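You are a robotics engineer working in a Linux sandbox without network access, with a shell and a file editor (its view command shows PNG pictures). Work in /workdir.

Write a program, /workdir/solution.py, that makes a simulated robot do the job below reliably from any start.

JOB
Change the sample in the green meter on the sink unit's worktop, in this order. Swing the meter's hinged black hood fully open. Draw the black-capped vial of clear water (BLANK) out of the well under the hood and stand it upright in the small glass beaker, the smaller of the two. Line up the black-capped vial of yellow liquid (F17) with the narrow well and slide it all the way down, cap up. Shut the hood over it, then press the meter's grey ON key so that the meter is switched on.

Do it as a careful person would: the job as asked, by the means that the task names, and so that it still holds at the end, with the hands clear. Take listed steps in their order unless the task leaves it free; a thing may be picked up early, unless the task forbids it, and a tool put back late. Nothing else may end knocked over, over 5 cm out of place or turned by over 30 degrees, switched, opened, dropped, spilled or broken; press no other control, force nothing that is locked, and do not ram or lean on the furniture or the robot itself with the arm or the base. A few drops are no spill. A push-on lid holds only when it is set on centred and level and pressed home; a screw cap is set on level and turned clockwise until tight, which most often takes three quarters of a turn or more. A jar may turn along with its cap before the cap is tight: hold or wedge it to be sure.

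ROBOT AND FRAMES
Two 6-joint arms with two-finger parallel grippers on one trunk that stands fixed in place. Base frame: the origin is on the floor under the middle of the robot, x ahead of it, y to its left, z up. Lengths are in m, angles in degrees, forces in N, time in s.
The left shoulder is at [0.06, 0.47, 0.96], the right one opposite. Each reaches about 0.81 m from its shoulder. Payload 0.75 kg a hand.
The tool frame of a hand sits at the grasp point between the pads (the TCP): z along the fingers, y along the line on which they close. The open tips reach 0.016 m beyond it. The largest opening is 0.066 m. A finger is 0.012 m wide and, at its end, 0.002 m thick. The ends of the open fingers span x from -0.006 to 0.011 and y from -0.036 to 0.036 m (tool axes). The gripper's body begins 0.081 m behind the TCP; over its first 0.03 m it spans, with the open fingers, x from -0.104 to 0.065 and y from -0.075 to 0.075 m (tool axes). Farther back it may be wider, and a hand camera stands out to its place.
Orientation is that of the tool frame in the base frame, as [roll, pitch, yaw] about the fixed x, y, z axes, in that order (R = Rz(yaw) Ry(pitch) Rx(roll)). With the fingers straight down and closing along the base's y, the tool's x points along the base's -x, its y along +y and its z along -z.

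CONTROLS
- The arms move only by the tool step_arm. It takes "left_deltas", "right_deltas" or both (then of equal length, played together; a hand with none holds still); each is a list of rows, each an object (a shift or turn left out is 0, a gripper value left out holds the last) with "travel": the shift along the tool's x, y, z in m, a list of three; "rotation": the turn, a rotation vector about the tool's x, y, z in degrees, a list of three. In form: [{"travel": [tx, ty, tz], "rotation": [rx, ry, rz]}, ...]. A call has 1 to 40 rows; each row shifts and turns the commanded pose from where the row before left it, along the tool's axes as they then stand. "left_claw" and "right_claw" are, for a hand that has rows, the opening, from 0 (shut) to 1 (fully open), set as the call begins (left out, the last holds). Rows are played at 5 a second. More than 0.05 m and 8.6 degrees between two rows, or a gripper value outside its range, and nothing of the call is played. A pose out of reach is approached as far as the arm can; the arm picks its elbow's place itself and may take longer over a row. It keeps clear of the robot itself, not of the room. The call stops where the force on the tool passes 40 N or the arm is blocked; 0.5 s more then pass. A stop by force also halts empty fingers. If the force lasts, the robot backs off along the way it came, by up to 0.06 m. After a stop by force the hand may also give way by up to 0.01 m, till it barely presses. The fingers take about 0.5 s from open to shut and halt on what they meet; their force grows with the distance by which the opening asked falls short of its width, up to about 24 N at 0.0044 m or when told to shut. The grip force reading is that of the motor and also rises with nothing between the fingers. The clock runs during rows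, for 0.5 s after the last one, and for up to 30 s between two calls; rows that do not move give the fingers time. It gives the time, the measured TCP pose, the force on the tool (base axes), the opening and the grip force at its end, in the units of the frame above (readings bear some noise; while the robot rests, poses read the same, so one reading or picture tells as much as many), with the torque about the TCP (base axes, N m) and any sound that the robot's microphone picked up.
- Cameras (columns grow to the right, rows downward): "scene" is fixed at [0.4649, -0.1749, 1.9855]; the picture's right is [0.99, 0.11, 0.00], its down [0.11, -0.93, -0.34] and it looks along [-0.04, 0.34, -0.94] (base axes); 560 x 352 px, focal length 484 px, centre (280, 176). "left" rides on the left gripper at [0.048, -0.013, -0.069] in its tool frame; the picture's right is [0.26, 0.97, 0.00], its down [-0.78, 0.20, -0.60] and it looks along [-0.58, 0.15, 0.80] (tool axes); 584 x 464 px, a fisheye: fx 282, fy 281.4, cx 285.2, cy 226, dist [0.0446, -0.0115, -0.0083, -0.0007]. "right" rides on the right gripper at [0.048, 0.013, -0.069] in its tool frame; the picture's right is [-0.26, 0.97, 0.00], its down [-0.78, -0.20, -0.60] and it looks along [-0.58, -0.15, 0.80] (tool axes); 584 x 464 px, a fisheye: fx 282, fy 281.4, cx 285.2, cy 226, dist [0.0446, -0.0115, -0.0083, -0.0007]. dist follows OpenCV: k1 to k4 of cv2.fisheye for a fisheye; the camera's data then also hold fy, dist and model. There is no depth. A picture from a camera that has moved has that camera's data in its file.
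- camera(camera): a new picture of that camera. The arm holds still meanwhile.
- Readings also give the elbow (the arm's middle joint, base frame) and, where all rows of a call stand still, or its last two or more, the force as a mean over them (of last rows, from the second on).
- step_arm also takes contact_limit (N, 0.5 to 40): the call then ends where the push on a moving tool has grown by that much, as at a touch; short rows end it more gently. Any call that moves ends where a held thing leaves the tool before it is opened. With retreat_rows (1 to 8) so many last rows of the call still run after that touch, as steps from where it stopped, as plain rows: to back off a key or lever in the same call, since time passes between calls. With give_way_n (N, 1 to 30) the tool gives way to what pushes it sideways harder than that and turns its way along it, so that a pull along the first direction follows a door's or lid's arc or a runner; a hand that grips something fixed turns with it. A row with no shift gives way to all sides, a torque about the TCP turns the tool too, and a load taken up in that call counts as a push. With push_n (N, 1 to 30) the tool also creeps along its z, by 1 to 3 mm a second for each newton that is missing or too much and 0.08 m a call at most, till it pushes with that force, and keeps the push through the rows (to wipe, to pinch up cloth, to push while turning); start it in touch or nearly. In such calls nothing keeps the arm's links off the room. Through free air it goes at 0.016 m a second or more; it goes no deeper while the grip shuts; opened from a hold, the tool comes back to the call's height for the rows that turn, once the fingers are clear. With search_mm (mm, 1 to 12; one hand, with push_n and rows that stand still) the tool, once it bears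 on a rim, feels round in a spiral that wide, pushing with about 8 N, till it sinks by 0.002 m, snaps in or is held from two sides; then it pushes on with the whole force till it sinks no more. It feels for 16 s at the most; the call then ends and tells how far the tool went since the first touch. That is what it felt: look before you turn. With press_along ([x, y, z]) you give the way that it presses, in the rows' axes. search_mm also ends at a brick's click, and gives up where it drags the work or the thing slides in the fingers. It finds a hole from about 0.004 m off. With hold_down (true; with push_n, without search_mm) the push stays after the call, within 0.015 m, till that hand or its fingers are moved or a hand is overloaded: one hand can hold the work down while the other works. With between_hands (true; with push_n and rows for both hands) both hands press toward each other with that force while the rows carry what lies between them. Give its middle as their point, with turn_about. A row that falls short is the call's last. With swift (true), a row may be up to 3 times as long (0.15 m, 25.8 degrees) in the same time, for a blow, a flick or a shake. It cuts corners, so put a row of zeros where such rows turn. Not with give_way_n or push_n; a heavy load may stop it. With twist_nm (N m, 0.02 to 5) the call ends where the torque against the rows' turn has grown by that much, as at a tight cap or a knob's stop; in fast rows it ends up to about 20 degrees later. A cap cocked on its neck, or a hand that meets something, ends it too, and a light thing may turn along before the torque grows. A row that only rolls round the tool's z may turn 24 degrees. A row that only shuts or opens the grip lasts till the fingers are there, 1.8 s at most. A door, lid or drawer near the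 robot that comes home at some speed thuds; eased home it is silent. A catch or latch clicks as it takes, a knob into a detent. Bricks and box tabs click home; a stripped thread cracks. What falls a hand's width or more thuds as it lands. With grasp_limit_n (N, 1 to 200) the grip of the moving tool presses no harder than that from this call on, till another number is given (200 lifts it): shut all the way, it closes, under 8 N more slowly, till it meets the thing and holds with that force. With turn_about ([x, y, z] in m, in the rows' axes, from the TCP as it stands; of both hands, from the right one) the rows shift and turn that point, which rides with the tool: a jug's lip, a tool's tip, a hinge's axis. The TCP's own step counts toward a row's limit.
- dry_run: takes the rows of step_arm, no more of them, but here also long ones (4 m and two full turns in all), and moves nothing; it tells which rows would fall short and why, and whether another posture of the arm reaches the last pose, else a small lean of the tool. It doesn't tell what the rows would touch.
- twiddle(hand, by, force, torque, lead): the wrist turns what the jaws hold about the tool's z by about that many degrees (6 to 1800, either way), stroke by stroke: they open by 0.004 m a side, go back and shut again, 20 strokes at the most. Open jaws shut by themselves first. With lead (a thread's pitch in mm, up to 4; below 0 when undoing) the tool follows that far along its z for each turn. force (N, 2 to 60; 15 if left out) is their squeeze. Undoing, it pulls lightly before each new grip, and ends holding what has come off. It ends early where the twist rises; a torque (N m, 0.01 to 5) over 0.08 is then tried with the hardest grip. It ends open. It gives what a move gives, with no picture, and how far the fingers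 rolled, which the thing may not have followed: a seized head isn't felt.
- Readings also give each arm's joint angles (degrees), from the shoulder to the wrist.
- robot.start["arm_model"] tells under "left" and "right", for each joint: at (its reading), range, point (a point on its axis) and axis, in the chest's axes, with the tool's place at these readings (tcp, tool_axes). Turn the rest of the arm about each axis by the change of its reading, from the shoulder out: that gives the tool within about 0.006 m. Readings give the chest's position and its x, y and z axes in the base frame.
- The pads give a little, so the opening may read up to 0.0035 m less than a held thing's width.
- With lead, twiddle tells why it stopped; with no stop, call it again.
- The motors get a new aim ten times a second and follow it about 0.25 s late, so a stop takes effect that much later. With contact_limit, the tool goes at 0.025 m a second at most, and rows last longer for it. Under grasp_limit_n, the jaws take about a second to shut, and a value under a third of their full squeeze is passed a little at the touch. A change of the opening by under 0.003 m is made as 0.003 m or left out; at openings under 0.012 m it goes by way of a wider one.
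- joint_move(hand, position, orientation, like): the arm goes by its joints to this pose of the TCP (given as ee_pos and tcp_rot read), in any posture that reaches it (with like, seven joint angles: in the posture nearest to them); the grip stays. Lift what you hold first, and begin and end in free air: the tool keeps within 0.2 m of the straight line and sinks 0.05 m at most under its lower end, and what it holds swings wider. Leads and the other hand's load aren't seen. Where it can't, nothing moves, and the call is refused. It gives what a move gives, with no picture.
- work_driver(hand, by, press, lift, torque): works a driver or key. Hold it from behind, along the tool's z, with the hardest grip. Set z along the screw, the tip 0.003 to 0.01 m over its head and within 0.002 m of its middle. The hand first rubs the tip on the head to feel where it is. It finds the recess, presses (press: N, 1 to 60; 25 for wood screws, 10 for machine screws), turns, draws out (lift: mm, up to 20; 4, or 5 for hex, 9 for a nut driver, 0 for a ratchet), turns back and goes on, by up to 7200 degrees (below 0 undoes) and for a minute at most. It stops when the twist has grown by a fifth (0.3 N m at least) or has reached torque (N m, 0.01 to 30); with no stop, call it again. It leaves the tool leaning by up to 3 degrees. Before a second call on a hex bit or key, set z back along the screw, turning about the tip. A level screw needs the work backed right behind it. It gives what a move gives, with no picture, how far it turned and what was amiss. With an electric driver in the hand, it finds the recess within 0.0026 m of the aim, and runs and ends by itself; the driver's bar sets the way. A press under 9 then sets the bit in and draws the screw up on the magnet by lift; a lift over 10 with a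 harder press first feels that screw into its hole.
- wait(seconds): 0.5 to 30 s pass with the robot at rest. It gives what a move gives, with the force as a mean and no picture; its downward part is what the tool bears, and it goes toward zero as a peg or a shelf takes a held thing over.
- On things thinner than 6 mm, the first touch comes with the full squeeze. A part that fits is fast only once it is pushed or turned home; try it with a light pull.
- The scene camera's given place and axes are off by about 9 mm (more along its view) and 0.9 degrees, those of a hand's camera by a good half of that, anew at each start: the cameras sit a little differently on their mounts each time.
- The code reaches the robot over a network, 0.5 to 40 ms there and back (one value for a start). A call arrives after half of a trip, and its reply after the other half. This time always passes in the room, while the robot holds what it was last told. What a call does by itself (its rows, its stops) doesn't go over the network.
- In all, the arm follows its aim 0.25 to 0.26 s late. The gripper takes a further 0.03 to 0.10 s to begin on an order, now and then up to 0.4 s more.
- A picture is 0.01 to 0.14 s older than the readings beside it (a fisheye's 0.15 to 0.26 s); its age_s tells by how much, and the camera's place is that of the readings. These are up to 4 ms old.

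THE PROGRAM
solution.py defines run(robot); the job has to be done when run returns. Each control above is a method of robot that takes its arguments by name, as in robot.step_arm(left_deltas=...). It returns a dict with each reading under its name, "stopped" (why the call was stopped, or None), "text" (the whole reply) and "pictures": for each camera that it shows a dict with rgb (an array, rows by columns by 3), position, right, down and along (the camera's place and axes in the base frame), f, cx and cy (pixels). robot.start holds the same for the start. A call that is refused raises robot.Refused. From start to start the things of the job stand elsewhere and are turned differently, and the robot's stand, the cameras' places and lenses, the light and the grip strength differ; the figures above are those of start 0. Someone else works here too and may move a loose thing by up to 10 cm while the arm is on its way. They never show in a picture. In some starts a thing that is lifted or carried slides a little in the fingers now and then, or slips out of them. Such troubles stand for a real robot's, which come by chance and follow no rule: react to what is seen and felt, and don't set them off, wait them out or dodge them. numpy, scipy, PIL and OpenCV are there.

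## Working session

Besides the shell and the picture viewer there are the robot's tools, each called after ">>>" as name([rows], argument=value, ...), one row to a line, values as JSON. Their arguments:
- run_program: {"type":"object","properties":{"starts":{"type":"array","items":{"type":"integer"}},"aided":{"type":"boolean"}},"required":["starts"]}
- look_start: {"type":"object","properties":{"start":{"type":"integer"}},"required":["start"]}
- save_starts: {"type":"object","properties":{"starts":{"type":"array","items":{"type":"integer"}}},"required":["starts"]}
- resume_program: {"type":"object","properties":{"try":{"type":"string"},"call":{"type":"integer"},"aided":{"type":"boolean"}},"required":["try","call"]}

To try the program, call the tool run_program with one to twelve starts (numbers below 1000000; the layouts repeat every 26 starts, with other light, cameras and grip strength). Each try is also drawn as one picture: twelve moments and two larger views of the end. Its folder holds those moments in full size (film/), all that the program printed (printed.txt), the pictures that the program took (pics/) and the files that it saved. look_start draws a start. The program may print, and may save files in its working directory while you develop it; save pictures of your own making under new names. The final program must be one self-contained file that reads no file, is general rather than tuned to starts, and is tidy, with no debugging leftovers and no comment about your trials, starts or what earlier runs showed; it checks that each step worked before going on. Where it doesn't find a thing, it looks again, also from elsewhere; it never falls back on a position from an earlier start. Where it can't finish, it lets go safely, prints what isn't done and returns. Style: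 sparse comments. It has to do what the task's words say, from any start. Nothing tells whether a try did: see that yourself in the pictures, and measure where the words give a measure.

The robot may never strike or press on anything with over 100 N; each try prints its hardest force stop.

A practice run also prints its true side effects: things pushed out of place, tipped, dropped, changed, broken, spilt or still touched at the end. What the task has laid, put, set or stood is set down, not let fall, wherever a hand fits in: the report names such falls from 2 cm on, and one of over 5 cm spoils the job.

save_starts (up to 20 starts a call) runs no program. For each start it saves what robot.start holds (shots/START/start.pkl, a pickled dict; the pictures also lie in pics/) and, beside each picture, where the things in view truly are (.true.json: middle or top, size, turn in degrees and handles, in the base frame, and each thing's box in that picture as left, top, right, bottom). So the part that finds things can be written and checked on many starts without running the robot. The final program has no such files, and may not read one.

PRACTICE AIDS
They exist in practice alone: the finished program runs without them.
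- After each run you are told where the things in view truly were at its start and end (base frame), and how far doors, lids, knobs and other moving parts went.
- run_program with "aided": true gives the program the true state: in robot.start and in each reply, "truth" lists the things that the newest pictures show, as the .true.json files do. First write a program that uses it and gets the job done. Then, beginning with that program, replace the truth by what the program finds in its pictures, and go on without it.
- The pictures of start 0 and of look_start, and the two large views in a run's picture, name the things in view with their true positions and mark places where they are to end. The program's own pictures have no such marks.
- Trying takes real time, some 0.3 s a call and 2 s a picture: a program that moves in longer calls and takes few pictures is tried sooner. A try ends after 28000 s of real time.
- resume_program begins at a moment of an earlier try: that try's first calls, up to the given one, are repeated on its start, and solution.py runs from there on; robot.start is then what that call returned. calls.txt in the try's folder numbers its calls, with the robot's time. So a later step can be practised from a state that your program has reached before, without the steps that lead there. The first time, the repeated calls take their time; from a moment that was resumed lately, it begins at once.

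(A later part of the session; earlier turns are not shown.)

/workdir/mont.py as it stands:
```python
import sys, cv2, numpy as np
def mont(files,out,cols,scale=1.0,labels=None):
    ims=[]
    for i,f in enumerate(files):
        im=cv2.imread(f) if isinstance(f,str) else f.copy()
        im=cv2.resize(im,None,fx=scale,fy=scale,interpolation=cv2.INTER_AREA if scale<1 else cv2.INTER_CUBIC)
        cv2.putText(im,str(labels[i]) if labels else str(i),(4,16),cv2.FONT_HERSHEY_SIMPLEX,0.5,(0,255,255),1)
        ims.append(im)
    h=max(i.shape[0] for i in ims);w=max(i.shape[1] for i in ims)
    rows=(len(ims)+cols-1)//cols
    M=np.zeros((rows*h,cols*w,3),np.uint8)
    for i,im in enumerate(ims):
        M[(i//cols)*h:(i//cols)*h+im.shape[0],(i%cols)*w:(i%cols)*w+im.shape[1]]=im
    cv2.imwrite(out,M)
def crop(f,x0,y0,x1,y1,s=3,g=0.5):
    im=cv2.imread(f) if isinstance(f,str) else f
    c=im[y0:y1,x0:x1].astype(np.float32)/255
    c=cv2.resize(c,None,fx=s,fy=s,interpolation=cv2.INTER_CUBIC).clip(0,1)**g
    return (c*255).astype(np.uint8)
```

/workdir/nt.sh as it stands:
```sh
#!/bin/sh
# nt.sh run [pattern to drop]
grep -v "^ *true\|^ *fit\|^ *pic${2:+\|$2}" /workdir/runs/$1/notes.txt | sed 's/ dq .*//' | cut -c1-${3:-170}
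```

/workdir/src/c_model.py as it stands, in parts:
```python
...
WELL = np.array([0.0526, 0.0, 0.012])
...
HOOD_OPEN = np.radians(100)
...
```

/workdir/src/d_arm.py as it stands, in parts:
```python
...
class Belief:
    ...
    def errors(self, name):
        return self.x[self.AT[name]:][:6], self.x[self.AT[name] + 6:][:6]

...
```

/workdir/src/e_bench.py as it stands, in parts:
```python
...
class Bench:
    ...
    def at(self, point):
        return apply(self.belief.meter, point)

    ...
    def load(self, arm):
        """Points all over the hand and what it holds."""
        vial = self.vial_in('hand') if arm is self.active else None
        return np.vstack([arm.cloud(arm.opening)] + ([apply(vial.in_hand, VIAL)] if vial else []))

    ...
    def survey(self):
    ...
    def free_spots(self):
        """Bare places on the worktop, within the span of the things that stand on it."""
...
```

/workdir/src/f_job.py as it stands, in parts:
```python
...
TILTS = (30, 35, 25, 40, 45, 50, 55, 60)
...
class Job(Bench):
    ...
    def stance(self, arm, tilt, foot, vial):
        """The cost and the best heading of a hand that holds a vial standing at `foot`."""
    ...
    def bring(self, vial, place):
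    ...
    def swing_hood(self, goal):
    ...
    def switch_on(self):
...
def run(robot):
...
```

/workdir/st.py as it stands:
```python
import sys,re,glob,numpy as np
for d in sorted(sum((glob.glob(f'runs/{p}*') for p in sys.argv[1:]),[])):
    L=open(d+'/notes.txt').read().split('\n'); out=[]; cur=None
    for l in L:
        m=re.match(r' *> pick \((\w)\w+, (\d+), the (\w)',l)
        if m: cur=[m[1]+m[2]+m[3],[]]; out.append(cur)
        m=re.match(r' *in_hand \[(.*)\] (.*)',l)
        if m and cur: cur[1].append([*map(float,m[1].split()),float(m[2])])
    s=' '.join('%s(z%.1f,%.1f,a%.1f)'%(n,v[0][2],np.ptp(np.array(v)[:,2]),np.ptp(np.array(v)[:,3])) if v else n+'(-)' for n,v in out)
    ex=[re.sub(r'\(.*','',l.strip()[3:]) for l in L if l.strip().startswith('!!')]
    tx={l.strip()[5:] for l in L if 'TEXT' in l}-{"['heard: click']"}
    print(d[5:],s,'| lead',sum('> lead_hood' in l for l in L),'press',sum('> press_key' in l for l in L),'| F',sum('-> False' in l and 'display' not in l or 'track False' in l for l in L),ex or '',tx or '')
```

>>> run_program(starts=[433218,557929,338829,412375,331667,198642,500694,814067,953221,407815])

```text
start 433218: the program ran to its end; ended at 285 s after 189 calls; force stops 0; side effects: none; picture: runs/029_start433218/film.png
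truly, at the start (base frame, m): meter hood middle [0.568, 0.105, 0.99], turned to -0.0 degrees (shut 0.0, open 100.0); small beaker middle [0.423, -0.158, 0.946], turned 156.0 degrees; meter power key middle [0.435, 0.125, 0.963], slid to -0.0 (shut 0.0, open 0.002); meter read key middle [0.435, 0.085, 0.963], slid to -0.0 (shut 0.0, open 0.002); turbidity meter middle [0.517, 0.105, 0.936], turned 0.0 degrees; sponge middle [0.45, -0.25, 0.926]; vial cap middle [0.55, -0.045, 0.977], turned 90.0 degrees
truly, at the end (base frame, m): meter hood middle [0.568, 0.105, 0.99], turned to -0.0 degrees (shut 0.0, open 100.0); sample vial middle [0.424, -0.155, 0.948], turned 67.0 degrees; small beaker middle [0.423, -0.158, 0.946], turned 156.0 degrees; meter power key middle [0.435, 0.125, 0.963], slid to -0.0 (shut 0.0, open 0.002); sponge middle [0.45, -0.25, 0.926]; vial cap middle [0.424, -0.155, 0.98], turned 67.0 degrees; dish cloth middle [0.584, 0.653, 0.851], its own corners [[0.715, 0.529, 0.851], [0.712, 0.767, 0.853], [0.469, 0.768, 0.851], [0.472, 0.531, 0.852]], 100% lying open; meter read key middle [0.435, 0.085, 0.963], slid to -0.0 (shut 0.0, open 0.002)
truly, parts that move: meter hood turns from 0 (shut) to 100 (open) degrees: -0 at the start, -0 to 100 on the way, -0 at the end; meter power key slides from 0 (shut) to 2 (open) mm: -0 at the start, -0 to 2 on the way, -0 at the end; meter read key slides from 0 (shut) to 2 (open) mm: -0 at the start, -0 to -0 on the way, -0 at the end; top sink unit drawer slides from 0 (shut) to 475 (open) mm: 0 at the start, 0 to 0 on the way, 0 at the end; second sink unit drawer slides from 0 (shut) to 475 (open) mm: 0 at the start, 0 to 0 on the way, 0 at the end

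start 557929: the program ran to its end; ended at 275 s after 185 calls; force stops 0; side effects: none; picture: runs/029_start557929/film.png
truly, at the start (base frame, m): meter hood middle [0.518, 0.095, 0.99], turned to -0.0 degrees (shut 0.0, open 100.0); small beaker middle [0.522, -0.168, 0.946], turned 69.0 degrees; sample vial middle [0.5, -0.055, 0.945], turned 90.0 degrees; meter well top [0.52, 0.095, 0.922], turned 0.0 degrees; meter power key middle [0.385, 0.115, 0.963], slid to -0.0 (shut 0.0, open 0.002); meter read key middle [0.385, 0.075, 0.963], slid to -0.0 (shut 0.0, open 0.002); sponge middle [0.4, -0.3, 0.926]; turbidity meter middle [0.467, 0.095, 0.936], turned 0.0 degrees; vial cap middle [0.5, -0.055, 0.977], turned 90.0 degrees
truly, at the end (base frame, m): meter hood middle [0.518, 0.095, 0.99], turned to -0.0 degrees (shut 0.0, open 100.0); sample vial middle [0.524, -0.167, 0.948], turned 58.0 degrees; small beaker middle [0.522, -0.169, 0.946], turned 71.0 degrees; meter power key middle [0.385, 0.115, 0.963], slid to -0.0 (shut 0.0, open 0.002); sponge middle [0.4, -0.3, 0.926]; dish cloth middle [0.534, 0.603, 0.851], its own corners [[0.665, 0.479, 0.851], [0.662, 0.717, 0.853], [0.419, 0.718, 0.851], [0.422, 0.481, 0.852]], 100% lying open; vial cap middle [0.524, -0.167, 0.98], turned 58.0 degrees; waste jug middle [0.66, -0.255, 0.982], turned 100.0 degrees; tap spout middle [0.75, -0.652, 1.182], turned to 0.0 degrees (shut 0.0, open 60.0); meter read key middle [0.385, 0.075, 0.963], slid to -0.0 (shut 0.0, open 0.002)
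truly, parts that move: meter hood turns from 0 (shut) to 100 (open) degrees: -0 at the start, -0 to 100 on the way, -0 at the end; meter power key slides from 0 (shut) to 2 (open) mm: -0 at the start, -0 to 2 on the way, -0 at the end; meter read key slides from 0 (shut) to 2 (open) mm: -0 at the start, -0 to -0 on the way, -0 at the end; tap spout turns from 0 (shut) to 60 (open) degrees: 0 at the start, 0 to 0 on the way, 0 at the end; top sink unit drawer slides from 0 (shut) to 475 (open) mm: 0 at the start, 0 to 0 on the way, 0 at the end; second sink unit drawer slides from 0 (shut) to 475 (open) mm: 0 at the start, 0 to 0 on the way, 0 at the end

start 338829: the program ran to its end; ended at 239 s after 160 calls; force stops 0; side effects: none; picture: runs/029_start338829/film.png
truly, at the start (base frame, m): meter hood middle [0.437, 0.15, 0.99], turned to -0.0 degrees (shut 0.0, open 100.0); small beaker middle [0.32, -0.168, 0.946], turned -93.0 degrees; sample vial middle [0.419, 0.0, 0.945], turned 90.0 degrees; meter power key middle [0.304, 0.17, 0.963], slid to -0.0 (shut 0.0, open 0.002); meter read key middle [0.304, 0.13, 0.963], slid to -0.0 (shut 0.0, open 0.002); turbidity meter middle [0.386, 0.15, 0.936], turned 0.0 degrees; vial cap middle [0.419, 0.0, 0.977], turned 90.0 degrees; sponge middle [0.4, -0.3, 0.926]; waste jug middle [0.579, -0.2, 0.982], turned 100.0 degrees
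truly, at the end (base frame, m): meter hood middle [0.437, 0.15, 0.99], turned to -0.0 degrees (shut 0.0, open 100.0); sample vial middle [0.324, -0.167, 0.948], turned 82.0 degrees; small beaker middle [0.321, -0.168, 0.946], turned -92.0 degrees; meter power key middle [0.305, 0.171, 0.963], slid to -0.0 (shut 0.0, open 0.002); sponge middle [0.4, -0.3, 0.926]; vial cap middle [0.324, -0.167, 0.98], turned 82.0 degrees; dish cloth middle [0.534, 0.603, 0.851], its own corners [[0.665, 0.479, 0.851], [0.662, 0.717, 0.853], [0.419, 0.718, 0.851], [0.422, 0.481, 0.852]], 100% lying open; turbidity meter middle [0.387, 0.15, 0.936], turned 0.0 degrees; waste jug middle [0.579, -0.2, 0.982], turned 100.0 degrees; meter read key middle [0.304, 0.131, 0.963], slid to -0.0 (shut 0.0, open 0.002); tap spout middle [0.75, -0.652, 1.182], turned to 0.0 degrees (shut 0.0, open 60.0); jar lid middle [0.739, 0.32, 0.966], turned 90.0 degrees
truly, parts that move: meter hood turns from 0 (shut) to 100 (open) degrees: -0 at the start, -0 to 100 on the way, -0 at the end; meter power key slides from 0 (shut) to 2 (open) mm: -0 at the start, -0 to 2 on the way, -0 at the end; meter read key slides from 0 (shut) to 2 (open) mm: -0 at the start, -0 to -0 on the way, -0 at the end; tap spout turns from 0 (shut) to 60 (open) degrees: 0 at the start, 0 to 0 on the way, 0 at the end; top sink unit drawer slides from 0 (shut) to 475 (open) mm: 0 at the start, 0 to 0 on the way, 0 at the end; second sink unit drawer slides from 0 (shut) to 475 (open) mm: 0 at the start, 0 to 0 on the way, 0 at the end

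start 412375: the program ran to its end; ended at 243 s after 165 calls; force stops 0; side effects: none; picture: runs/029_start412375/film.png
truly, at the start (base frame, m): meter hood middle [0.518, 0.251, 0.99], turned to -0.0 degrees (shut 0.0, open 100.0); small beaker middle [0.516, -0.092, 0.946], turned -70.0 degrees; sample vial middle [0.5, 0.101, 0.945], turned 90.0 degrees; meter power key middle [0.385, 0.271, 0.963], slid to -0.0 (shut 0.0, open 0.002); meter read key middle [0.385, 0.231, 0.963], slid to -0.0 (shut 0.0, open 0.002); turbidity meter middle [0.467, 0.251, 0.936], turned 0.0 degrees; vial cap middle [0.5, 0.101, 0.977], turned 90.0 degrees; sponge middle [0.4, -0.1, 0.926]
truly, at the end (base frame, m): meter hood middle [0.518, 0.251, 0.99], turned to 0.0 degrees (shut 0.0, open 100.0); sample vial middle [0.519, -0.093, 0.948], turned 48.0 degrees; small beaker middle [0.516, -0.092, 0.946], turned -70.0 degrees; meter power key middle [0.386, 0.272, 0.963], slid to -0.0 (shut 0.0, open 0.002); meter read key middle [0.385, 0.232, 0.963], slid to -0.0 (shut 0.0, open 0.002); turbidity meter middle [0.468, 0.251, 0.936], turned -1.0 degrees; tap spout middle [0.75, -0.452, 1.182], turned to 0.0 degrees (shut 0.0, open 60.0); spray bottle trigger middle [0.566, -0.833, 1.135], turned to -0.0 degrees (shut 0.0, open 20.0); sponge middle [0.4, -0.1, 0.926]; vial cap middle [0.519, -0.093, 0.98], turned 48.0 degrees
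truly, parts that move: meter hood turns from 0 (shut) to 100 (open) degrees: -0 at the start, -0 to 100 on the way, 0 at the end; meter power key slides from 0 (shut) to 2 (open) mm: -0 at the start, -0 to 2 on the way, -0 at the end; meter read key slides from 0 (shut) to 2 (open) mm: -0 at the start, -0 to -0 on the way, -0 at the end; top sink unit drawer slides from 0 (shut) to 475 (open) mm: 0 at the start, 0 to 0 on the way, 0 at the end; tap spout turns from 0 (shut) to 60 (open) degrees: 0 at the start, 0 to 0 on the way, 0 at the end; spray bottle trigger turns from 0 (shut) to 20 (open) degrees: -0 at the start, -0 to -0 on the way, -0 at the end; second sink unit drawer slides from 0 (shut) to 475 (open) mm: 0 at the start, 0 to 0 on the way, 0 at the end

start 331667: the program ran to its end; ended at 247 s after 164 calls; force stops 0; side effects: none; picture: runs/029_start331667/film.png
truly, at the start (base frame, m): meter hood middle [0.518, 0.109, 0.99], turned to -0.0 degrees (shut 0.0, open 100.0); small beaker middle [0.422, -0.158, 0.946], turned 26.0 degrees; sample vial middle [0.5, -0.041, 0.945], turned 90.0 degrees; meter power key middle [0.385, 0.129, 0.963], slid to -0.0 (shut 0.0, open 0.002); meter read key middle [0.385, 0.089, 0.963], slid to -0.0 (shut 0.0, open 0.002); sponge middle [0.4, -0.3, 0.926]; turbidity meter middle [0.467, 0.109, 0.936], turned 0.0 degrees; vial cap middle [0.5, -0.041, 0.977], turned 90.0 degrees
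truly, at the end (base frame, m): meter hood middle [0.518, 0.109, 0.99], turned to -0.0 degrees (shut 0.0, open 100.0); sample vial middle [0.425, -0.155, 0.948], turned 62.0 degrees; small beaker middle [0.422, -0.158, 0.946], turned 26.0 degrees; meter power key middle [0.386, 0.13, 0.963], slid to -0.0 (shut 0.0, open 0.002); sponge middle [0.4, -0.3, 0.926]; vial cap middle [0.425, -0.155, 0.98], turned 62.0 degrees; dish cloth middle [0.534, 0.603, 0.851], its own corners [[0.665, 0.479, 0.851], [0.662, 0.717, 0.853], [0.419, 0.718, 0.851], [0.422, 0.481, 0.852]], 100% lying open; meter read key middle [0.385, 0.09, 0.963], slid to -0.0 (shut 0.0, open 0.002); waste jug middle [0.66, -0.242, 0.982], turned 100.0 degrees; turbidity meter middle [0.468, 0.11, 0.936], turned 0.0 degrees; tap spout middle [0.75, -0.652, 1.182], turned to 0.0 degrees (shut 0.0, open 60.0)
truly, parts that move: meter hood turns from 0 (shut) to 100 (open) degrees: -0 at the start, -0 to 100 on the way, -0 at the end; meter power key slides from 0 (shut) to 2 (open) mm: -0 at the start, -0 to 2 on the way, -0 at the end; meter read key slides from 0 (shut) to 2 (open) mm: -0 at the start, -0 to -0 on the way, -0 at the end; tap spout turns from 0 (shut) to 60 (open) degrees: 0 at the start, 0 to 0 on the way, 0 at the end; top sink unit drawer slides from 0 (shut) to 475 (open) mm: 0 at the start, 0 to 0 on the way, 0 at the end; second sink unit drawer slides from 0 (shut) to 475 (open) mm: 0 at the start, 0 to 0 on the way, 0 at the end

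start 198642: the program ran to its end; ended at 95 s after 63 calls; force stops 0; side effects: none; picture: runs/029_start198642/film.png
truly, at the start (base frame, m): meter hood middle [0.518, 0.095, 0.99], turned to -0.0 degrees (shut 0.0, open 100.0); small beaker middle [0.381, -0.056, 0.946], turned -15.0 degrees; sample vial middle [0.5, -0.055, 0.945], turned 90.0 degrees; meter power key middle [0.385, 0.115, 0.963], slid to -0.0 (shut 0.0, open 0.002); meter read key middle [0.385, 0.075, 0.963], slid to -0.0 (shut 0.0, open 0.002); turbidity meter middle [0.467, 0.095, 0.936], turned 0.0 degrees; vial cap middle [0.5, -0.055, 0.977], turned 90.0 degrees; sponge middle [0.4, -0.3, 0.926]
truly, at the end (base frame, m): meter hood middle [0.595, 0.093, 1.01], turned to 100.0 degrees (shut 0.0, open 100.0); sample vial middle [0.386, -0.057, 0.948], turned 71.0 degrees; small beaker middle [0.382, -0.055, 0.946], turned -15.0 degrees; sample vial middle [0.5, -0.055, 0.945], turned 90.0 degrees; meter well top [0.521, 0.094, 0.922], turned -1.0 degrees; meter power key middle [0.386, 0.116, 0.963], slid to -0.0 (shut 0.0, open 0.002); sponge middle [0.4, -0.3, 0.926]; dish cloth middle [0.534, 0.603, 0.851], its own corners [[0.665, 0.479, 0.851], [0.662, 0.717, 0.853], [0.419, 0.718, 0.851], [0.422, 0.481, 0.852]], 100% lying open; waste jug middle [0.66, -0.255, 0.982], turned 100.0 degrees; tap spout middle [0.75, -0.652, 1.182], turned to 0.0 degrees (shut 0.0, open 60.0); meter read key middle [0.385, 0.076, 0.963], slid to -0.0 (shut 0.0, open 0.002); turbidity meter middle [0.468, 0.095, 0.936], turned -1.0 degrees; vial cap middle [0.386, -0.057, 0.98], turned 71.0 degrees
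truly, parts that move: meter hood turns from 0 (shut) to 100 (open) degrees: -0 at the start, -0 to 100 on the way, 100 at the end; meter power key slides from 0 (shut) to 2 (open) mm: -0 at the start, -0 to -0 on the way, -0 at the end; meter read key slides from 0 (shut) to 2 (open) mm: -0 at the start, -0 to -0 on the way, -0 at the end; top sink unit drawer slides from 0 (shut) to 475 (open) mm: 0 at the start, 0 to 0 on the way, 0 at the end; tap spout turns from 0 (shut) to 60 (open) degrees: 0 at the start, 0 to 0 on the way, 0 at the end; second sink unit drawer slides from 0 (shut) to 475 (open) mm: 0 at the start, 0 to 0 on the way, 0 at the end
Stopped: the F17 vial cannot be brought to the well.
Not done: slide the F17 vial into the well, shut the hood, switch the meter on.

start 500694: the program ran to its end; ended at 185 s after 123 calls; force stops 0; side effects: none; picture: runs/029_start500694/film.png
truly, at the start (base frame, m): meter hood middle [0.518, -0.121, 0.99], turned to -0.0 degrees (shut 0.0, open 100.0); small beaker middle [0.413, -0.272, 0.946], turned -16.0 degrees; sample vial middle [0.5, -0.271, 0.945], turned 90.0 degrees; meter well top [0.52, -0.121, 0.922], turned 0.0 degrees; meter power key middle [0.385, -0.101, 0.963], slid to -0.0 (shut 0.0, open 0.002); meter read key middle [0.385, -0.141, 0.963], slid to -0.0 (shut 0.0, open 0.002); vial cap middle [0.5, -0.271, 0.977], turned 90.0 degrees; turbidity meter middle [0.468, -0.121, 0.936], turned 0.0 degrees; sponge middle [0.4, -0.5, 0.926]; dish cloth middle [0.534, 0.403, 0.851], its own corners [[0.665, 0.279, 0.851], [0.662, 0.517, 0.853], [0.418, 0.518, 0.851], [0.422, 0.281, 0.852]], 100% lying open
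truly, at the end (base frame, m): meter hood middle [0.517, -0.121, 0.99], turned to -0.0 degrees (shut 0.0, open 100.0); sample vial middle [0.416, -0.268, 0.948], turned 79.0 degrees; small beaker middle [0.414, -0.271, 0.946], turned -21.0 degrees; meter well top [0.52, -0.121, 0.922], turned 0.0 degrees; meter power key middle [0.385, -0.101, 0.963], slid to -0.0 (shut 0.0, open 0.002); sponge middle [0.4, -0.5, 0.926]; vial cap middle [0.416, -0.268, 0.98], turned 79.0 degrees; waste jug middle [0.661, -0.47, 0.982], turned 100.0 degrees; dish cloth middle [0.534, 0.403, 0.851], its own corners [[0.665, 0.279, 0.851], [0.662, 0.517, 0.853], [0.418, 0.518, 0.851], [0.422, 0.281, 0.852]], 100% lying open; meter read key middle [0.385, -0.141, 0.963], slid to -0.0 (shut 0.0, open 0.002); turbidity meter middle [0.467, -0.121, 0.936], turned 0.0 degrees
truly, parts that move: meter hood turns from 0 (shut) to 100 (open) degrees: -0 at the start, -0 to 99.9 on the way, -0 at the end; meter power key slides from 0 (shut) to 2 (open) mm: -0 at the start, -0 to 2 on the way, -0 at the end; meter read key slides from 0 (shut) to 2 (open) mm: -0 at the start, -0 to -0 on the way, -0 at the end; top sink unit drawer slides from 0 (shut) to 475 (open) mm: 0 at the start, 0 to 0 on the way, 0 at the end; second sink unit drawer slides from 0 (shut) to 475 (open) mm: 0 at the start, 0 to 0 on the way, 0 at the end

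start 814067: the program ran to its end; ended at 246 s after 159 calls; force stops 0; side effects: none; picture: runs/029_start814067/film.png
truly, at the start (base frame, m): meter hood middle [0.518, 0.057, 0.99], turned to -0.0 degrees (shut 0.0, open 100.0); small beaker middle [0.344, -0.114, 0.946], turned 167.0 degrees; sample vial middle [0.5, -0.093, 0.945], turned 90.0 degrees; meter power key middle [0.385, 0.077, 0.963], slid to -0.0 (shut 0.0, open 0.002); meter read key middle [0.385, 0.037, 0.963], slid to -0.0 (shut 0.0, open 0.002); vial cap middle [0.5, -0.093, 0.977], turned 90.0 degrees; turbidity meter middle [0.467, 0.057, 0.936], turned 0.0 degrees; sponge middle [0.4, -0.3, 0.926]
truly, at the end (base frame, m): meter hood middle [0.519, 0.057, 0.99], turned to -0.0 degrees (shut 0.0, open 100.0); sample vial middle [0.343, -0.118, 0.948], turned 79.0 degrees; small beaker middle [0.344, -0.115, 0.946], turned 167.0 degrees; meter power key middle [0.387, 0.079, 0.963], slid to -0.0 (shut 0.0, open 0.002); sponge middle [0.4, -0.3, 0.926]; dish cloth middle [0.534, 0.603, 0.851], its own corners [[0.665, 0.479, 0.851], [0.662, 0.717, 0.853], [0.419, 0.718, 0.851], [0.422, 0.481, 0.852]], 100% lying open; vial cap middle [0.343, -0.118, 0.98], turned 79.0 degrees; waste jug middle [0.66, -0.293, 0.982], turned 100.0 degrees; tap spout middle [0.75, -0.652, 1.182], turned to 0.0 degrees (shut 0.0, open 60.0)
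truly, parts that move: meter hood turns from 0 (shut) to 100 (open) degrees: -0 at the start, -0 to 100 on the way, -0 at the end; meter power key slides from 0 (shut) to 2 (open) mm: -0 at the start, -0 to 2 on the way, -0 at the end; meter read key slides from 0 (shut) to 2 (open) mm: -0 at the start, -0 to -0 on the way, -0 at the end; tap spout turns from 0 (shut) to 60 (open) degrees: 0 at the start, 0 to 0 on the way, 0 at the end; top sink unit drawer slides from 0 (shut) to 475 (open) mm: 0 at the start, 0 to 0 on the way, 0 at the end; second sink unit drawer slides from 0 (shut) to 475 (open) mm: 0 at the start, 0 to 0 on the way, 0 at the end

start 953221: the program ran to its end; ended at 190 s after 129 calls; force stops 0; side effects: none; picture: runs/029_start953221/film.png
truly, at the start (base frame, m): meter hood middle [0.518, 0.192, 0.99], turned to -0.0 degrees (shut 0.0, open 100.0); small beaker middle [0.571, 0.049, 0.946], turned -163.0 degrees; sample vial middle [0.5, 0.042, 0.945], turned 90.0 degrees; meter well top [0.52, 0.192, 0.922], turned 0.0 degrees; meter power key middle [0.385, 0.212, 0.963], slid to -0.0 (shut 0.0, open 0.002); meter read key middle [0.385, 0.172, 0.963], slid to -0.0 (shut 0.0, open 0.002); turbidity meter middle [0.467, 0.192, 0.936], turned 0.0 degrees; sponge middle [0.4, -0.3, 0.926]; vial cap middle [0.5, 0.042, 0.977], turned 90.0 degrees
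truly, at the end (base frame, m): meter hood middle [0.518, 0.192, 0.99], turned to -0.0 degrees (shut 0.0, open 100.0); sample vial middle [0.571, 0.046, 0.948], turned 69.0 degrees; small beaker middle [0.571, 0.049, 0.946], turned -163.0 degrees; meter power key middle [0.385, 0.212, 0.963], slid to -0.0 (shut 0.0, open 0.002); sponge middle [0.4, -0.3, 0.926]; meter read key middle [0.385, 0.172, 0.963], slid to -0.0 (shut 0.0, open 0.002); dish cloth middle [0.534, 0.603, 0.851], its own corners [[0.665, 0.479, 0.851], [0.662, 0.717, 0.853], [0.419, 0.718, 0.851], [0.422, 0.481, 0.852]], 100% lying open; turbidity meter middle [0.468, 0.192, 0.936], turned 0.0 degrees; tap spout middle [0.75, -0.652, 1.182], turned to 0.0 degrees (shut 0.0, open 60.0)
truly, parts that move: meter hood turns from 0 (shut) to 100 (open) degrees: -0 at the start, -0 to 99.5 on the way, -0 at the end; meter power key slides from 0 (shut) to 2 (open) mm: -0 at the start, -0 to 2 on the way, -0 at the end; meter read key slides from 0 (shut) to 2 (open) mm: -0 at the start, -0 to -0 on the way, -0 at the end; tap spout turns from 0 (shut) to 60 (open) degrees: 0 at the start, 0 to 0 on the way, 0 at the end; top sink unit drawer slides from 0 (shut) to 475 (open) mm: 0 at the start, 0 to 0 on the way, 0 at the end; second sink unit drawer slides from 0 (shut) to 475 (open) mm: 0 at the start, 0 to 0 on the way, 0 at the end

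start 407815: the program ran to its end; ended at 216 s after 139 calls; force stops 0; side effects: none; picture: runs/029_start407815/film.png
truly, at the start (base frame, m): meter hood middle [0.476, 0.05, 0.99], turned to -0.0 degrees (shut 0.0, open 100.0); small beaker middle [0.384, -0.101, 0.946], turned 144.0 degrees; sample vial middle [0.458, -0.1, 0.945], turned 90.0 degrees; meter power key middle [0.343, 0.07, 0.963], slid to -0.0 (shut 0.0, open 0.002); meter read key middle [0.343, 0.03, 0.963], slid to -0.0 (shut 0.0, open 0.002); vial cap middle [0.458, -0.1, 0.977], turned 90.0 degrees; turbidity meter middle [0.425, 0.05, 0.936], turned 0.0 degrees; sponge middle [0.4, -0.4, 0.926]; waste jug middle [0.619, -0.299, 0.982], turned 100.0 degrees
truly, at the end (base frame, m): meter hood middle [0.476, 0.051, 0.99], turned to -0.0 degrees (shut 0.0, open 100.0); sample vial middle [0.386, -0.102, 0.948], turned 74.0 degrees; small beaker middle [0.384, -0.101, 0.946], turned 144.0 degrees; meter power key middle [0.344, 0.072, 0.963], slid to -0.0 (shut 0.0, open 0.002); sponge middle [0.4, -0.4, 0.926]; waste jug middle [0.619, -0.299, 0.982], turned 100.0 degrees; dish cloth middle [0.534, 0.503, 0.851], its own corners [[0.665, 0.379, 0.851], [0.662, 0.617, 0.853], [0.418, 0.618, 0.851], [0.422, 0.381, 0.852]], 100% lying open; vial cap middle [0.386, -0.102, 0.98], turned 74.0 degrees
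truly, parts that move: meter hood turns from 0 (shut) to 100 (open) degrees: -0 at the start, -0 to 100 on the way, -0 at the end; meter power key slides from 0 (shut) to 2 (open) mm: -0 at the start, -0 to 2 on the way, -0 at the end; meter read key slides from 0 (shut) to 2 (open) mm: -0 at the start, -0 to -0 on the way, -0 at the end; top sink unit drawer slides from 0 (shut) to 475 (open) mm: 0 at the start, 0 to 0 on the way, 0 at the end; second sink unit drawer slides from 0 (shut) to 475 (open) mm: 0 at the start, 0 to 0 on the way, 0 at the end
```

```bash
cd /workdir && python st.py 029; ./nt.sh 029_start198642 "^ *mv" 170 | tail -60
```

```text
029_start198642 l40B(z67.4,0.5,a0.8) | lead 1 press 0 | F 0 ['plan Trouble', 'bring Trouble'] 
029_start331667 l35B(z68.7,0.1,a0.3) r35B(z67.2,0.3,a0.8) l50F(z72.0,1.0,a1.7) | lead 2 press 1 | F 8  
029_start338829 l30B(z70.3,0.4,a0.7) r30B(z69.0,0.3,a0.3) l35F(z69.4,0.2,a0.7) | lead 2 press 1 | F 3  
029_start407815 l45B(z69.2,0.2,a1.0) r50F(z69.8,0.1,a0.4) | lead 2 press 1 | F 1  {"['heard: thud']"}
029_start412375 l30B(z68.8,0.1,a0.3) r35B(z70.2,0.1,a0.3) l35F(z68.3,0.1,a0.3) | lead 2 press 1 | F 3  
029_start433218 l45B(z69.9,0.3,a0.8) r35B(z68.0,0.0,a0.3) r45F(z69.8,0.3,a0.3) l45F(z69.7,0.4,a0.7) | lead 2 press 1 | F 7  
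029_start500694 r30B(z70.3,0.3,a0.9) r30F(z67.8,0.3,a1.0) | lead 2 press 1 | F 4  
029_start557929 l35B(z68.3,0.2,a0.2) r35B(z68.5,0.2,a0.3) r40F(z68.6,0.3,a0.3) l35F(z69.4,0.3,a0.6) | lead 2 press 1 | F 8  
029_start814067 l45B(z69.0,0.6,a1.9) r30F(z68.4,0.2,a0.4) l40F(z69.4,0.2,a0.7) | lead 2 press 1 | F 6  
029_start953221 l45B(z69.4,0.1,a0.5) l40F(z69.7,0.1,a0.6) | lead 2 press 1 | F 4  
> bring (the BLANK vial, beaker)  #25
  > refresh ()  #25
      track True meter [469.61  98.6  910.17  -1.39] hood 99.7
    see_meter -> True
      confirm -> True small beaker worktop [381.6 -51.4 910. ]
    see -> True small beaker worktop [381.6 -51.4 910. ]
      confirm -> True F17 vial worktop [499.8 -52.7 910. ]
    see -> True F17 vial worktop [499.8 -52.7 910. ]
  plan -> (left, 40, (beaker, None)) BLANK vial well None
  > locate (left, the small beaker)  #26
    track True meter [469.98  96.82 910.23  -1.28] hood 99.7
      confirm -> True small beaker worktop [381.2 -51.8 911.7]
    see -> True small beaker worktop [381.2 -51.8 911.7]
  > view_meter (left)  #28
      track True meter [469.97  96.7  910.14  -1.28] hood 99.7
    see_meter -> True
  plan -> (left, 40, (beaker, None)) BLANK vial well None
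  > pick (left, 40, the BLANK vial)  #30
    grip (0.042,) 0.0418 0.1
    track True meter [469.7   96.74 910.26  -1.27] hood 99.7
    track True meter [469.83  96.63 910.14  -1.28] hood 99.7
    grip (0, 20) 0.0252 20.9
    in_hand [ 1.8 -0.  67.4] 39.2
  > refresh ()  #39
      track True meter [469.68  96.43 910.15  -1.32] hood 99.7
    see_meter -> True
      confirm -> True small beaker worktop [381.8 -53.8 909.9]
    see -> True small beaker worktop [381.8 -53.8 909.9]
      confirm -> True F17 vial worktop [500.  -54.8 910. ]
    see -> True F17 vial worktop [500.  -54.8 910. ]
  plan -> (left, 40, (beaker, None)) BLANK vial in_hand [ 1.8 -0.  67.4] 39.2
  > put (left, the BLANK vial, (beaker, None))  #40
    in_hand [ 1.6  0.  67.5] 38.9
    in_hand [ 1.3 -0.  67.9] 39.6
    confirm -> True small beaker worktop [382.5 -53.7 913. ]
    in_hand [ 1.1 -0.  67.9] 39.5
    in_hand [ 1.2 -0.1 67.9] 39.5
    confirm -> True small beaker worktop [383.3 -53.9 910.9]
    in_hand [ 1.2 -0.1 67.9] 39.5
    confirm -> True small beaker worktop [383.4 -54.6 910.4]
    in_hand [ 1.4 -0.  67.7] 38.9
    in_hand [ 1.5 -0.  67.6] 38.8
    in_hand [ 1.5 -0.  67.6] 38.8
    grip (0.03,) 0.0289 0.1
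      confirm -> True BLANK vial worktop [386.1 -54.8 914.3]
        confirm -> True small beaker worktop [382.  -51.5 912.7]
      see -> True small beaker worktop [382.  -51.5 912.7]
    whereabouts -> True BLANK vial beaker [386.1 -54.8 914.3]
> bring (the F17 vial, well)  #60
  > refresh ()  #60
      track True meter [470.01  96.78 910.14  -1.27] hood 99.7
    see_meter -> True
      confirm -> True F17 vial worktop [500.3 -54.3 910. ]
    see -> True F17 vial worktop [500.3 -54.3 910. ]
    !! plan Trouble('the F17 vial cannot be brought to the well')
  !! bring Trouble('the F17 vial cannot be brought to the well')
> finish ()  #61
  grip (0.05,) 0.0496 0.1
cpu 7.8693351
rss 182
```

```bash
cd /workdir && cat lib.py; ls runs/029_start198642 runs/029_start198642/pics | head -80; grep "track True" runs/029_start198642/notes.txt | tail -4; cat t21.py | head -40
```

```text
import pickle, glob, os, sys, time
_src=''.join(open(f).read() for f in sorted(glob.glob('/workdir/src/[a-w]_*.py')))
exec(compile(_src,'src','exec'))
from mont import mont, crop
np.set_printoptions(precision=2, suppress=True, linewidth=170)
U = np.array([1000] * 3 + [57.3] * 3)
def topic(l):
    P=l['pose']; p=Picture(dict(rgb=l['rgb'],position=P[:3,3],right=P[:3,0],down=P[:3,1],along=P[:3,2],f=l['focal'][0],fy=l['focal'][1],cx=l['centre'][0],cy=l['centre'][1],dist=l['dist']))
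    p.hidden=l['hidden'].astype(np.float32); return p
def big(p,s=3,g=0.5):
    return cv2.resize(((p.rgb[..., ::-1] / 255.) ** g * 255).astype(np.uint8), None, fx=s, fy=s, interpolation=cv2.INTER_CUBIC)
def dots(im,uv,s=3,c=(0,0,255),r=1):
    for u in np.reshape(uv,(-1,2)):
        if np.all(np.abs(u)<5000): cv2.circle(im, tuple(np.round((u + .5) * s - .5).astype(int)), r, c, -1)
def wire(im,p,V,T,s=3,c=(0,0,255)):
    for a,b in itertools.combinations(V,2):
        if np.sum(np.abs(a-b)>1e-9)==1: dots(im,p.pixels(apply(T,a+(b-a)*np.linspace(0,1,14)[:,None])),s,c)
def getlog(run):
    L=pickle.load(open(f'/workdir/runs/{run}/log.pkl','rb'))
    F=[f for f in sorted(glob.glob(f"/workdir/runs/{run}/pics/*.png")) if '/000_' not in f]
    F=F[len(F)-len(L):]
    for l,f in zip(L,F):
        assert (l['arm'] or 'scene') in f
        l['rgb']=cv2.imread(f)[...,::-1]; h,w=l['rgb'].shape[:2]; l['hidden']=np.unpackbits(l['hidden'])[:h*w].reshape(h,w)
    return L
def show(run,idx,cols=4,scale=0.8,g=0.65,marks=True,win=None):
    L=getlog(run); ims=[]; idx=[i for i in idx if i<len(L)]
    for i in idx:
        im=big(topic(L[i]),2,g)
        if marks:
            for d in L[i]['dots']: dots(im,d,2,(0,255,0))
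        ims.append(im if win is None else im[2*win[1]:2*win[3],2*win[0]:2*win[2]])
    mont(ims,'/workdir/v/a.png',cols,scale/2,idx)
runs/029_start198642:
calls.txt
film
film.png
learn.pkl
log.pkl
notes.txt
pics
printed.txt
rec.pkl
solution.py

runs/029_start198642/pics:
000_left.json
000_left.png
000_right.json
000_right.png
000_scene.json
000_scene.png
003_scene.json
003_scene.png
005_left.json
005_left.png
008_left.json
008_left.png
010_left.json
010_left.png
012_left.json
012_left.png
016_left.json
016_left.png
018_left.json
018_left.png
031_left.json
031_left.png
032_scene.json
032_scene.png
034_left.json
034_left.png
037_left.json
037_left.png
040_left.json
040_left.png
043_left.json
043_left.png
048_left.json
048_left.png
049_scene.json
049_scene.png
050_left.json
050_left.png
053_left.json
053_left.png
055_left.json
055_left.png
057_left.json
057_left.png
060_left.json
060_left.png
062_left.json
062_left.png
064_left.json
064_left.png
067_left.json
067_left.png
070_left.json
070_left.png
073_left.json
073_left.png
074_scene.json
074_scene.png
    track True meter [469.7   96.74 910.26  -1.27] hood 99.7 dq [ 1.61  0.14 -0.05 -3.98 -0.86 -1.84] rest [ 0.32 -0.39  0.4   0.07 -0.07  0.02]
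    track True meter [469.83  96.63 910.14  -1.28] hood 99.7 dq [ 1.6   0.16 -0.06 -3.98 -0.88 -1.87] rest [ 0.3   0.06  0.46  0.07 -0.08  0.  ]
      track True meter [469.68  96.43 910.15  -1.32] hood 99.7
      track True meter [470.01  96.78 910.14  -1.27] hood 99.7
from lib import *
# in_beaker on the pictures after each release, and on standing samples (negatives)
class J(Job):
    def __init__(s): pass
for d in sorted(glob.glob('runs/01[789]*')+glob.glob('runs/02[01]*')):
    L=getlog(d[5:]); out=[]
    T=open(d+'/notes.txt').read().split('\n'); n=None
    for l in T:
        l=l.strip()
        if l.startswith('pic '): n=int(l.split()[1])
        if l.startswith('whereabouts -> True') and 'well' not in l or l.startswith('see -> True F17') and L[n]['arm']:
            foot=np.array(l[l.index('[')+1:l.index(']')].split(),float)/1000
            j=J(); j.belief=Belief(); M=L[n]['meter']; j.belief.x[:3]=M[:3,3]; j.decoys=[]
            j.beaker=Thing('b',[RIM],'lost'); v=Thing('v',[CAP],'worktop'); v.pose=frame(foot); j.vials=[v]
            r=j.in_beaker(topic(L[n]),v)
            want=' beaker ' in l
            out.append(('ok' if r==want else 'BAD%d'%n)+('+%.0f'%(1000*np.linalg.norm((j.beaker.foot-foot)[:2])) if r else '-'))
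    print(d[5:],*out)
```

>>> save_starts(starts=[198642])

```text
shots/198642: start.pkl, pics/000_scene.true.json, pics/000_right.true.json, pics/000_left.true.json
```

```bash
cd /workdir && cat > replay.py <<'E'
from lib import *
import json
class End(BaseException): pass
def _pic(f):
    d=json.load(open(f[:-4]+'.json')); d['rgb']=cv2.imread(f)[...,::-1].copy(); return d
class Replay:
    class Refused(Exception): pass
    def __init__(s,run,upto=None):
        d='/workdir/runs/'+run; s.rec=pickle.load(open(d+'/rec.pkl','rb')); s.k=0; s.upto=upto or len(s.rec)
        s.start=pickle.load(open('/workdir/shots/%s/start.pkl'%run.split('start')[1],'rb'))
        for c in ('left','right','scene'): s.start['pictures'][c]=_pic(d+'/pics/000_%s.png'%c)
        s.F=[f for f in sorted(glob.glob(d+'/pics/*.png')) if '/000_' not in f]
    def __getattr__(s,n):
        def f(**k):
            if s.k>=s.upto or s.rec[s.k][0]!=n: raise End(s.k)
            r=dict(s.rec[s.k][2]); s.k+=1
            if n=='camera': r['pictures']={k['camera']:_pic(s.F.pop(0))}
            return r
        return f
def replay(run,upto=None):
    r=Replay(run,upto); j=Job(r)
    try:
        j.survey(); j.swing_hood(HOOD_OPEN); j.bring(j.blank,'beaker'); j.bring(j.sample,'well'); j.swing_hood(0.0); j.switch_on()
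    except (End,Trouble) as e: print('ended',repr(e),r.k)
    return j
E
cat runs/029_start198642/pics/005_left.json; cat > t24.py <<'E'
from replay import *
j=replay('029_start198642')
v=j.sample
print(j.belief.x[:4], j.beaker.foot, v.foot, np.degrees(j.belief.errors('left')[0]))
for arm in j.arms:
    print(arm.name,'take',[round(j.stance(arm,t,v.foot,v)[0],1) for t in TILTS])
    print(arm.name,'leave',[round(j.stance(arm,t,j.at(WELL),v)[0],1) for t in TILTS])
S=list(j.free_spots()); print(np.array(S)[:,:2] if S else S)
im=cv2.cvtColor(j.clutter.astype(np.uint8)*255,cv2.COLOR_GRAY2BGR)[::-1,::-1]
sc=cv2.imread('runs/029_start198642/pics/074_scene.png')
cv2.imwrite('v/a.png',np.vstack([im,cv2.resize(sc,(im.shape[1],int(sc.shape[0]*im.shape[1]/sc.shape[1])))]))
E
python t24.py
```

```text
{"position": [0.2808, 0.4569, 1.1611], "right": [-0.183, 0.9669, -0.1779], "down": [0.1489, 0.2061, 0.9672], "along": [0.9717, 0.1506, -0.1817], "f": 282.0, "cx": 285.2, "cy": 226.0, "fy": 281.4, "dist": [0.0446, -0.0115, -0.0083, -0.0007], "model": "fisheye", "age_s": 0.22}ended Trouble('the F17 vial cannot be brought to the well') 61
[ 0.47  0.1   0.91 -0.02] [ 0.38 -0.05  0.91] [ 0.5  -0.05  0.91] [ 1.57  0.17 -0.06 -3.98 -0.87 -1.87]
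left take [inf, inf, inf, inf, inf, inf, inf, inf]
left leave [np.float64(1.3), np.float64(0.2), inf, 0.0, 0.0, np.float64(0.1), np.float64(0.6), np.float64(0.9)]
right take [inf, np.float64(0.6), inf, np.float64(0.1), np.float64(0.2), np.float64(0.4), np.float64(1.2), np.float64(1.2)]
right leave [inf, inf, inf, inf, inf, inf, inf, inf]
[[ 0.44 -0.09]
 [ 0.46 -0.09]
 [ 0.51  0.01]
 [ 0.54  0.01]
 [ 0.56 -0.02]
 [ 0.56  0.01]]
```

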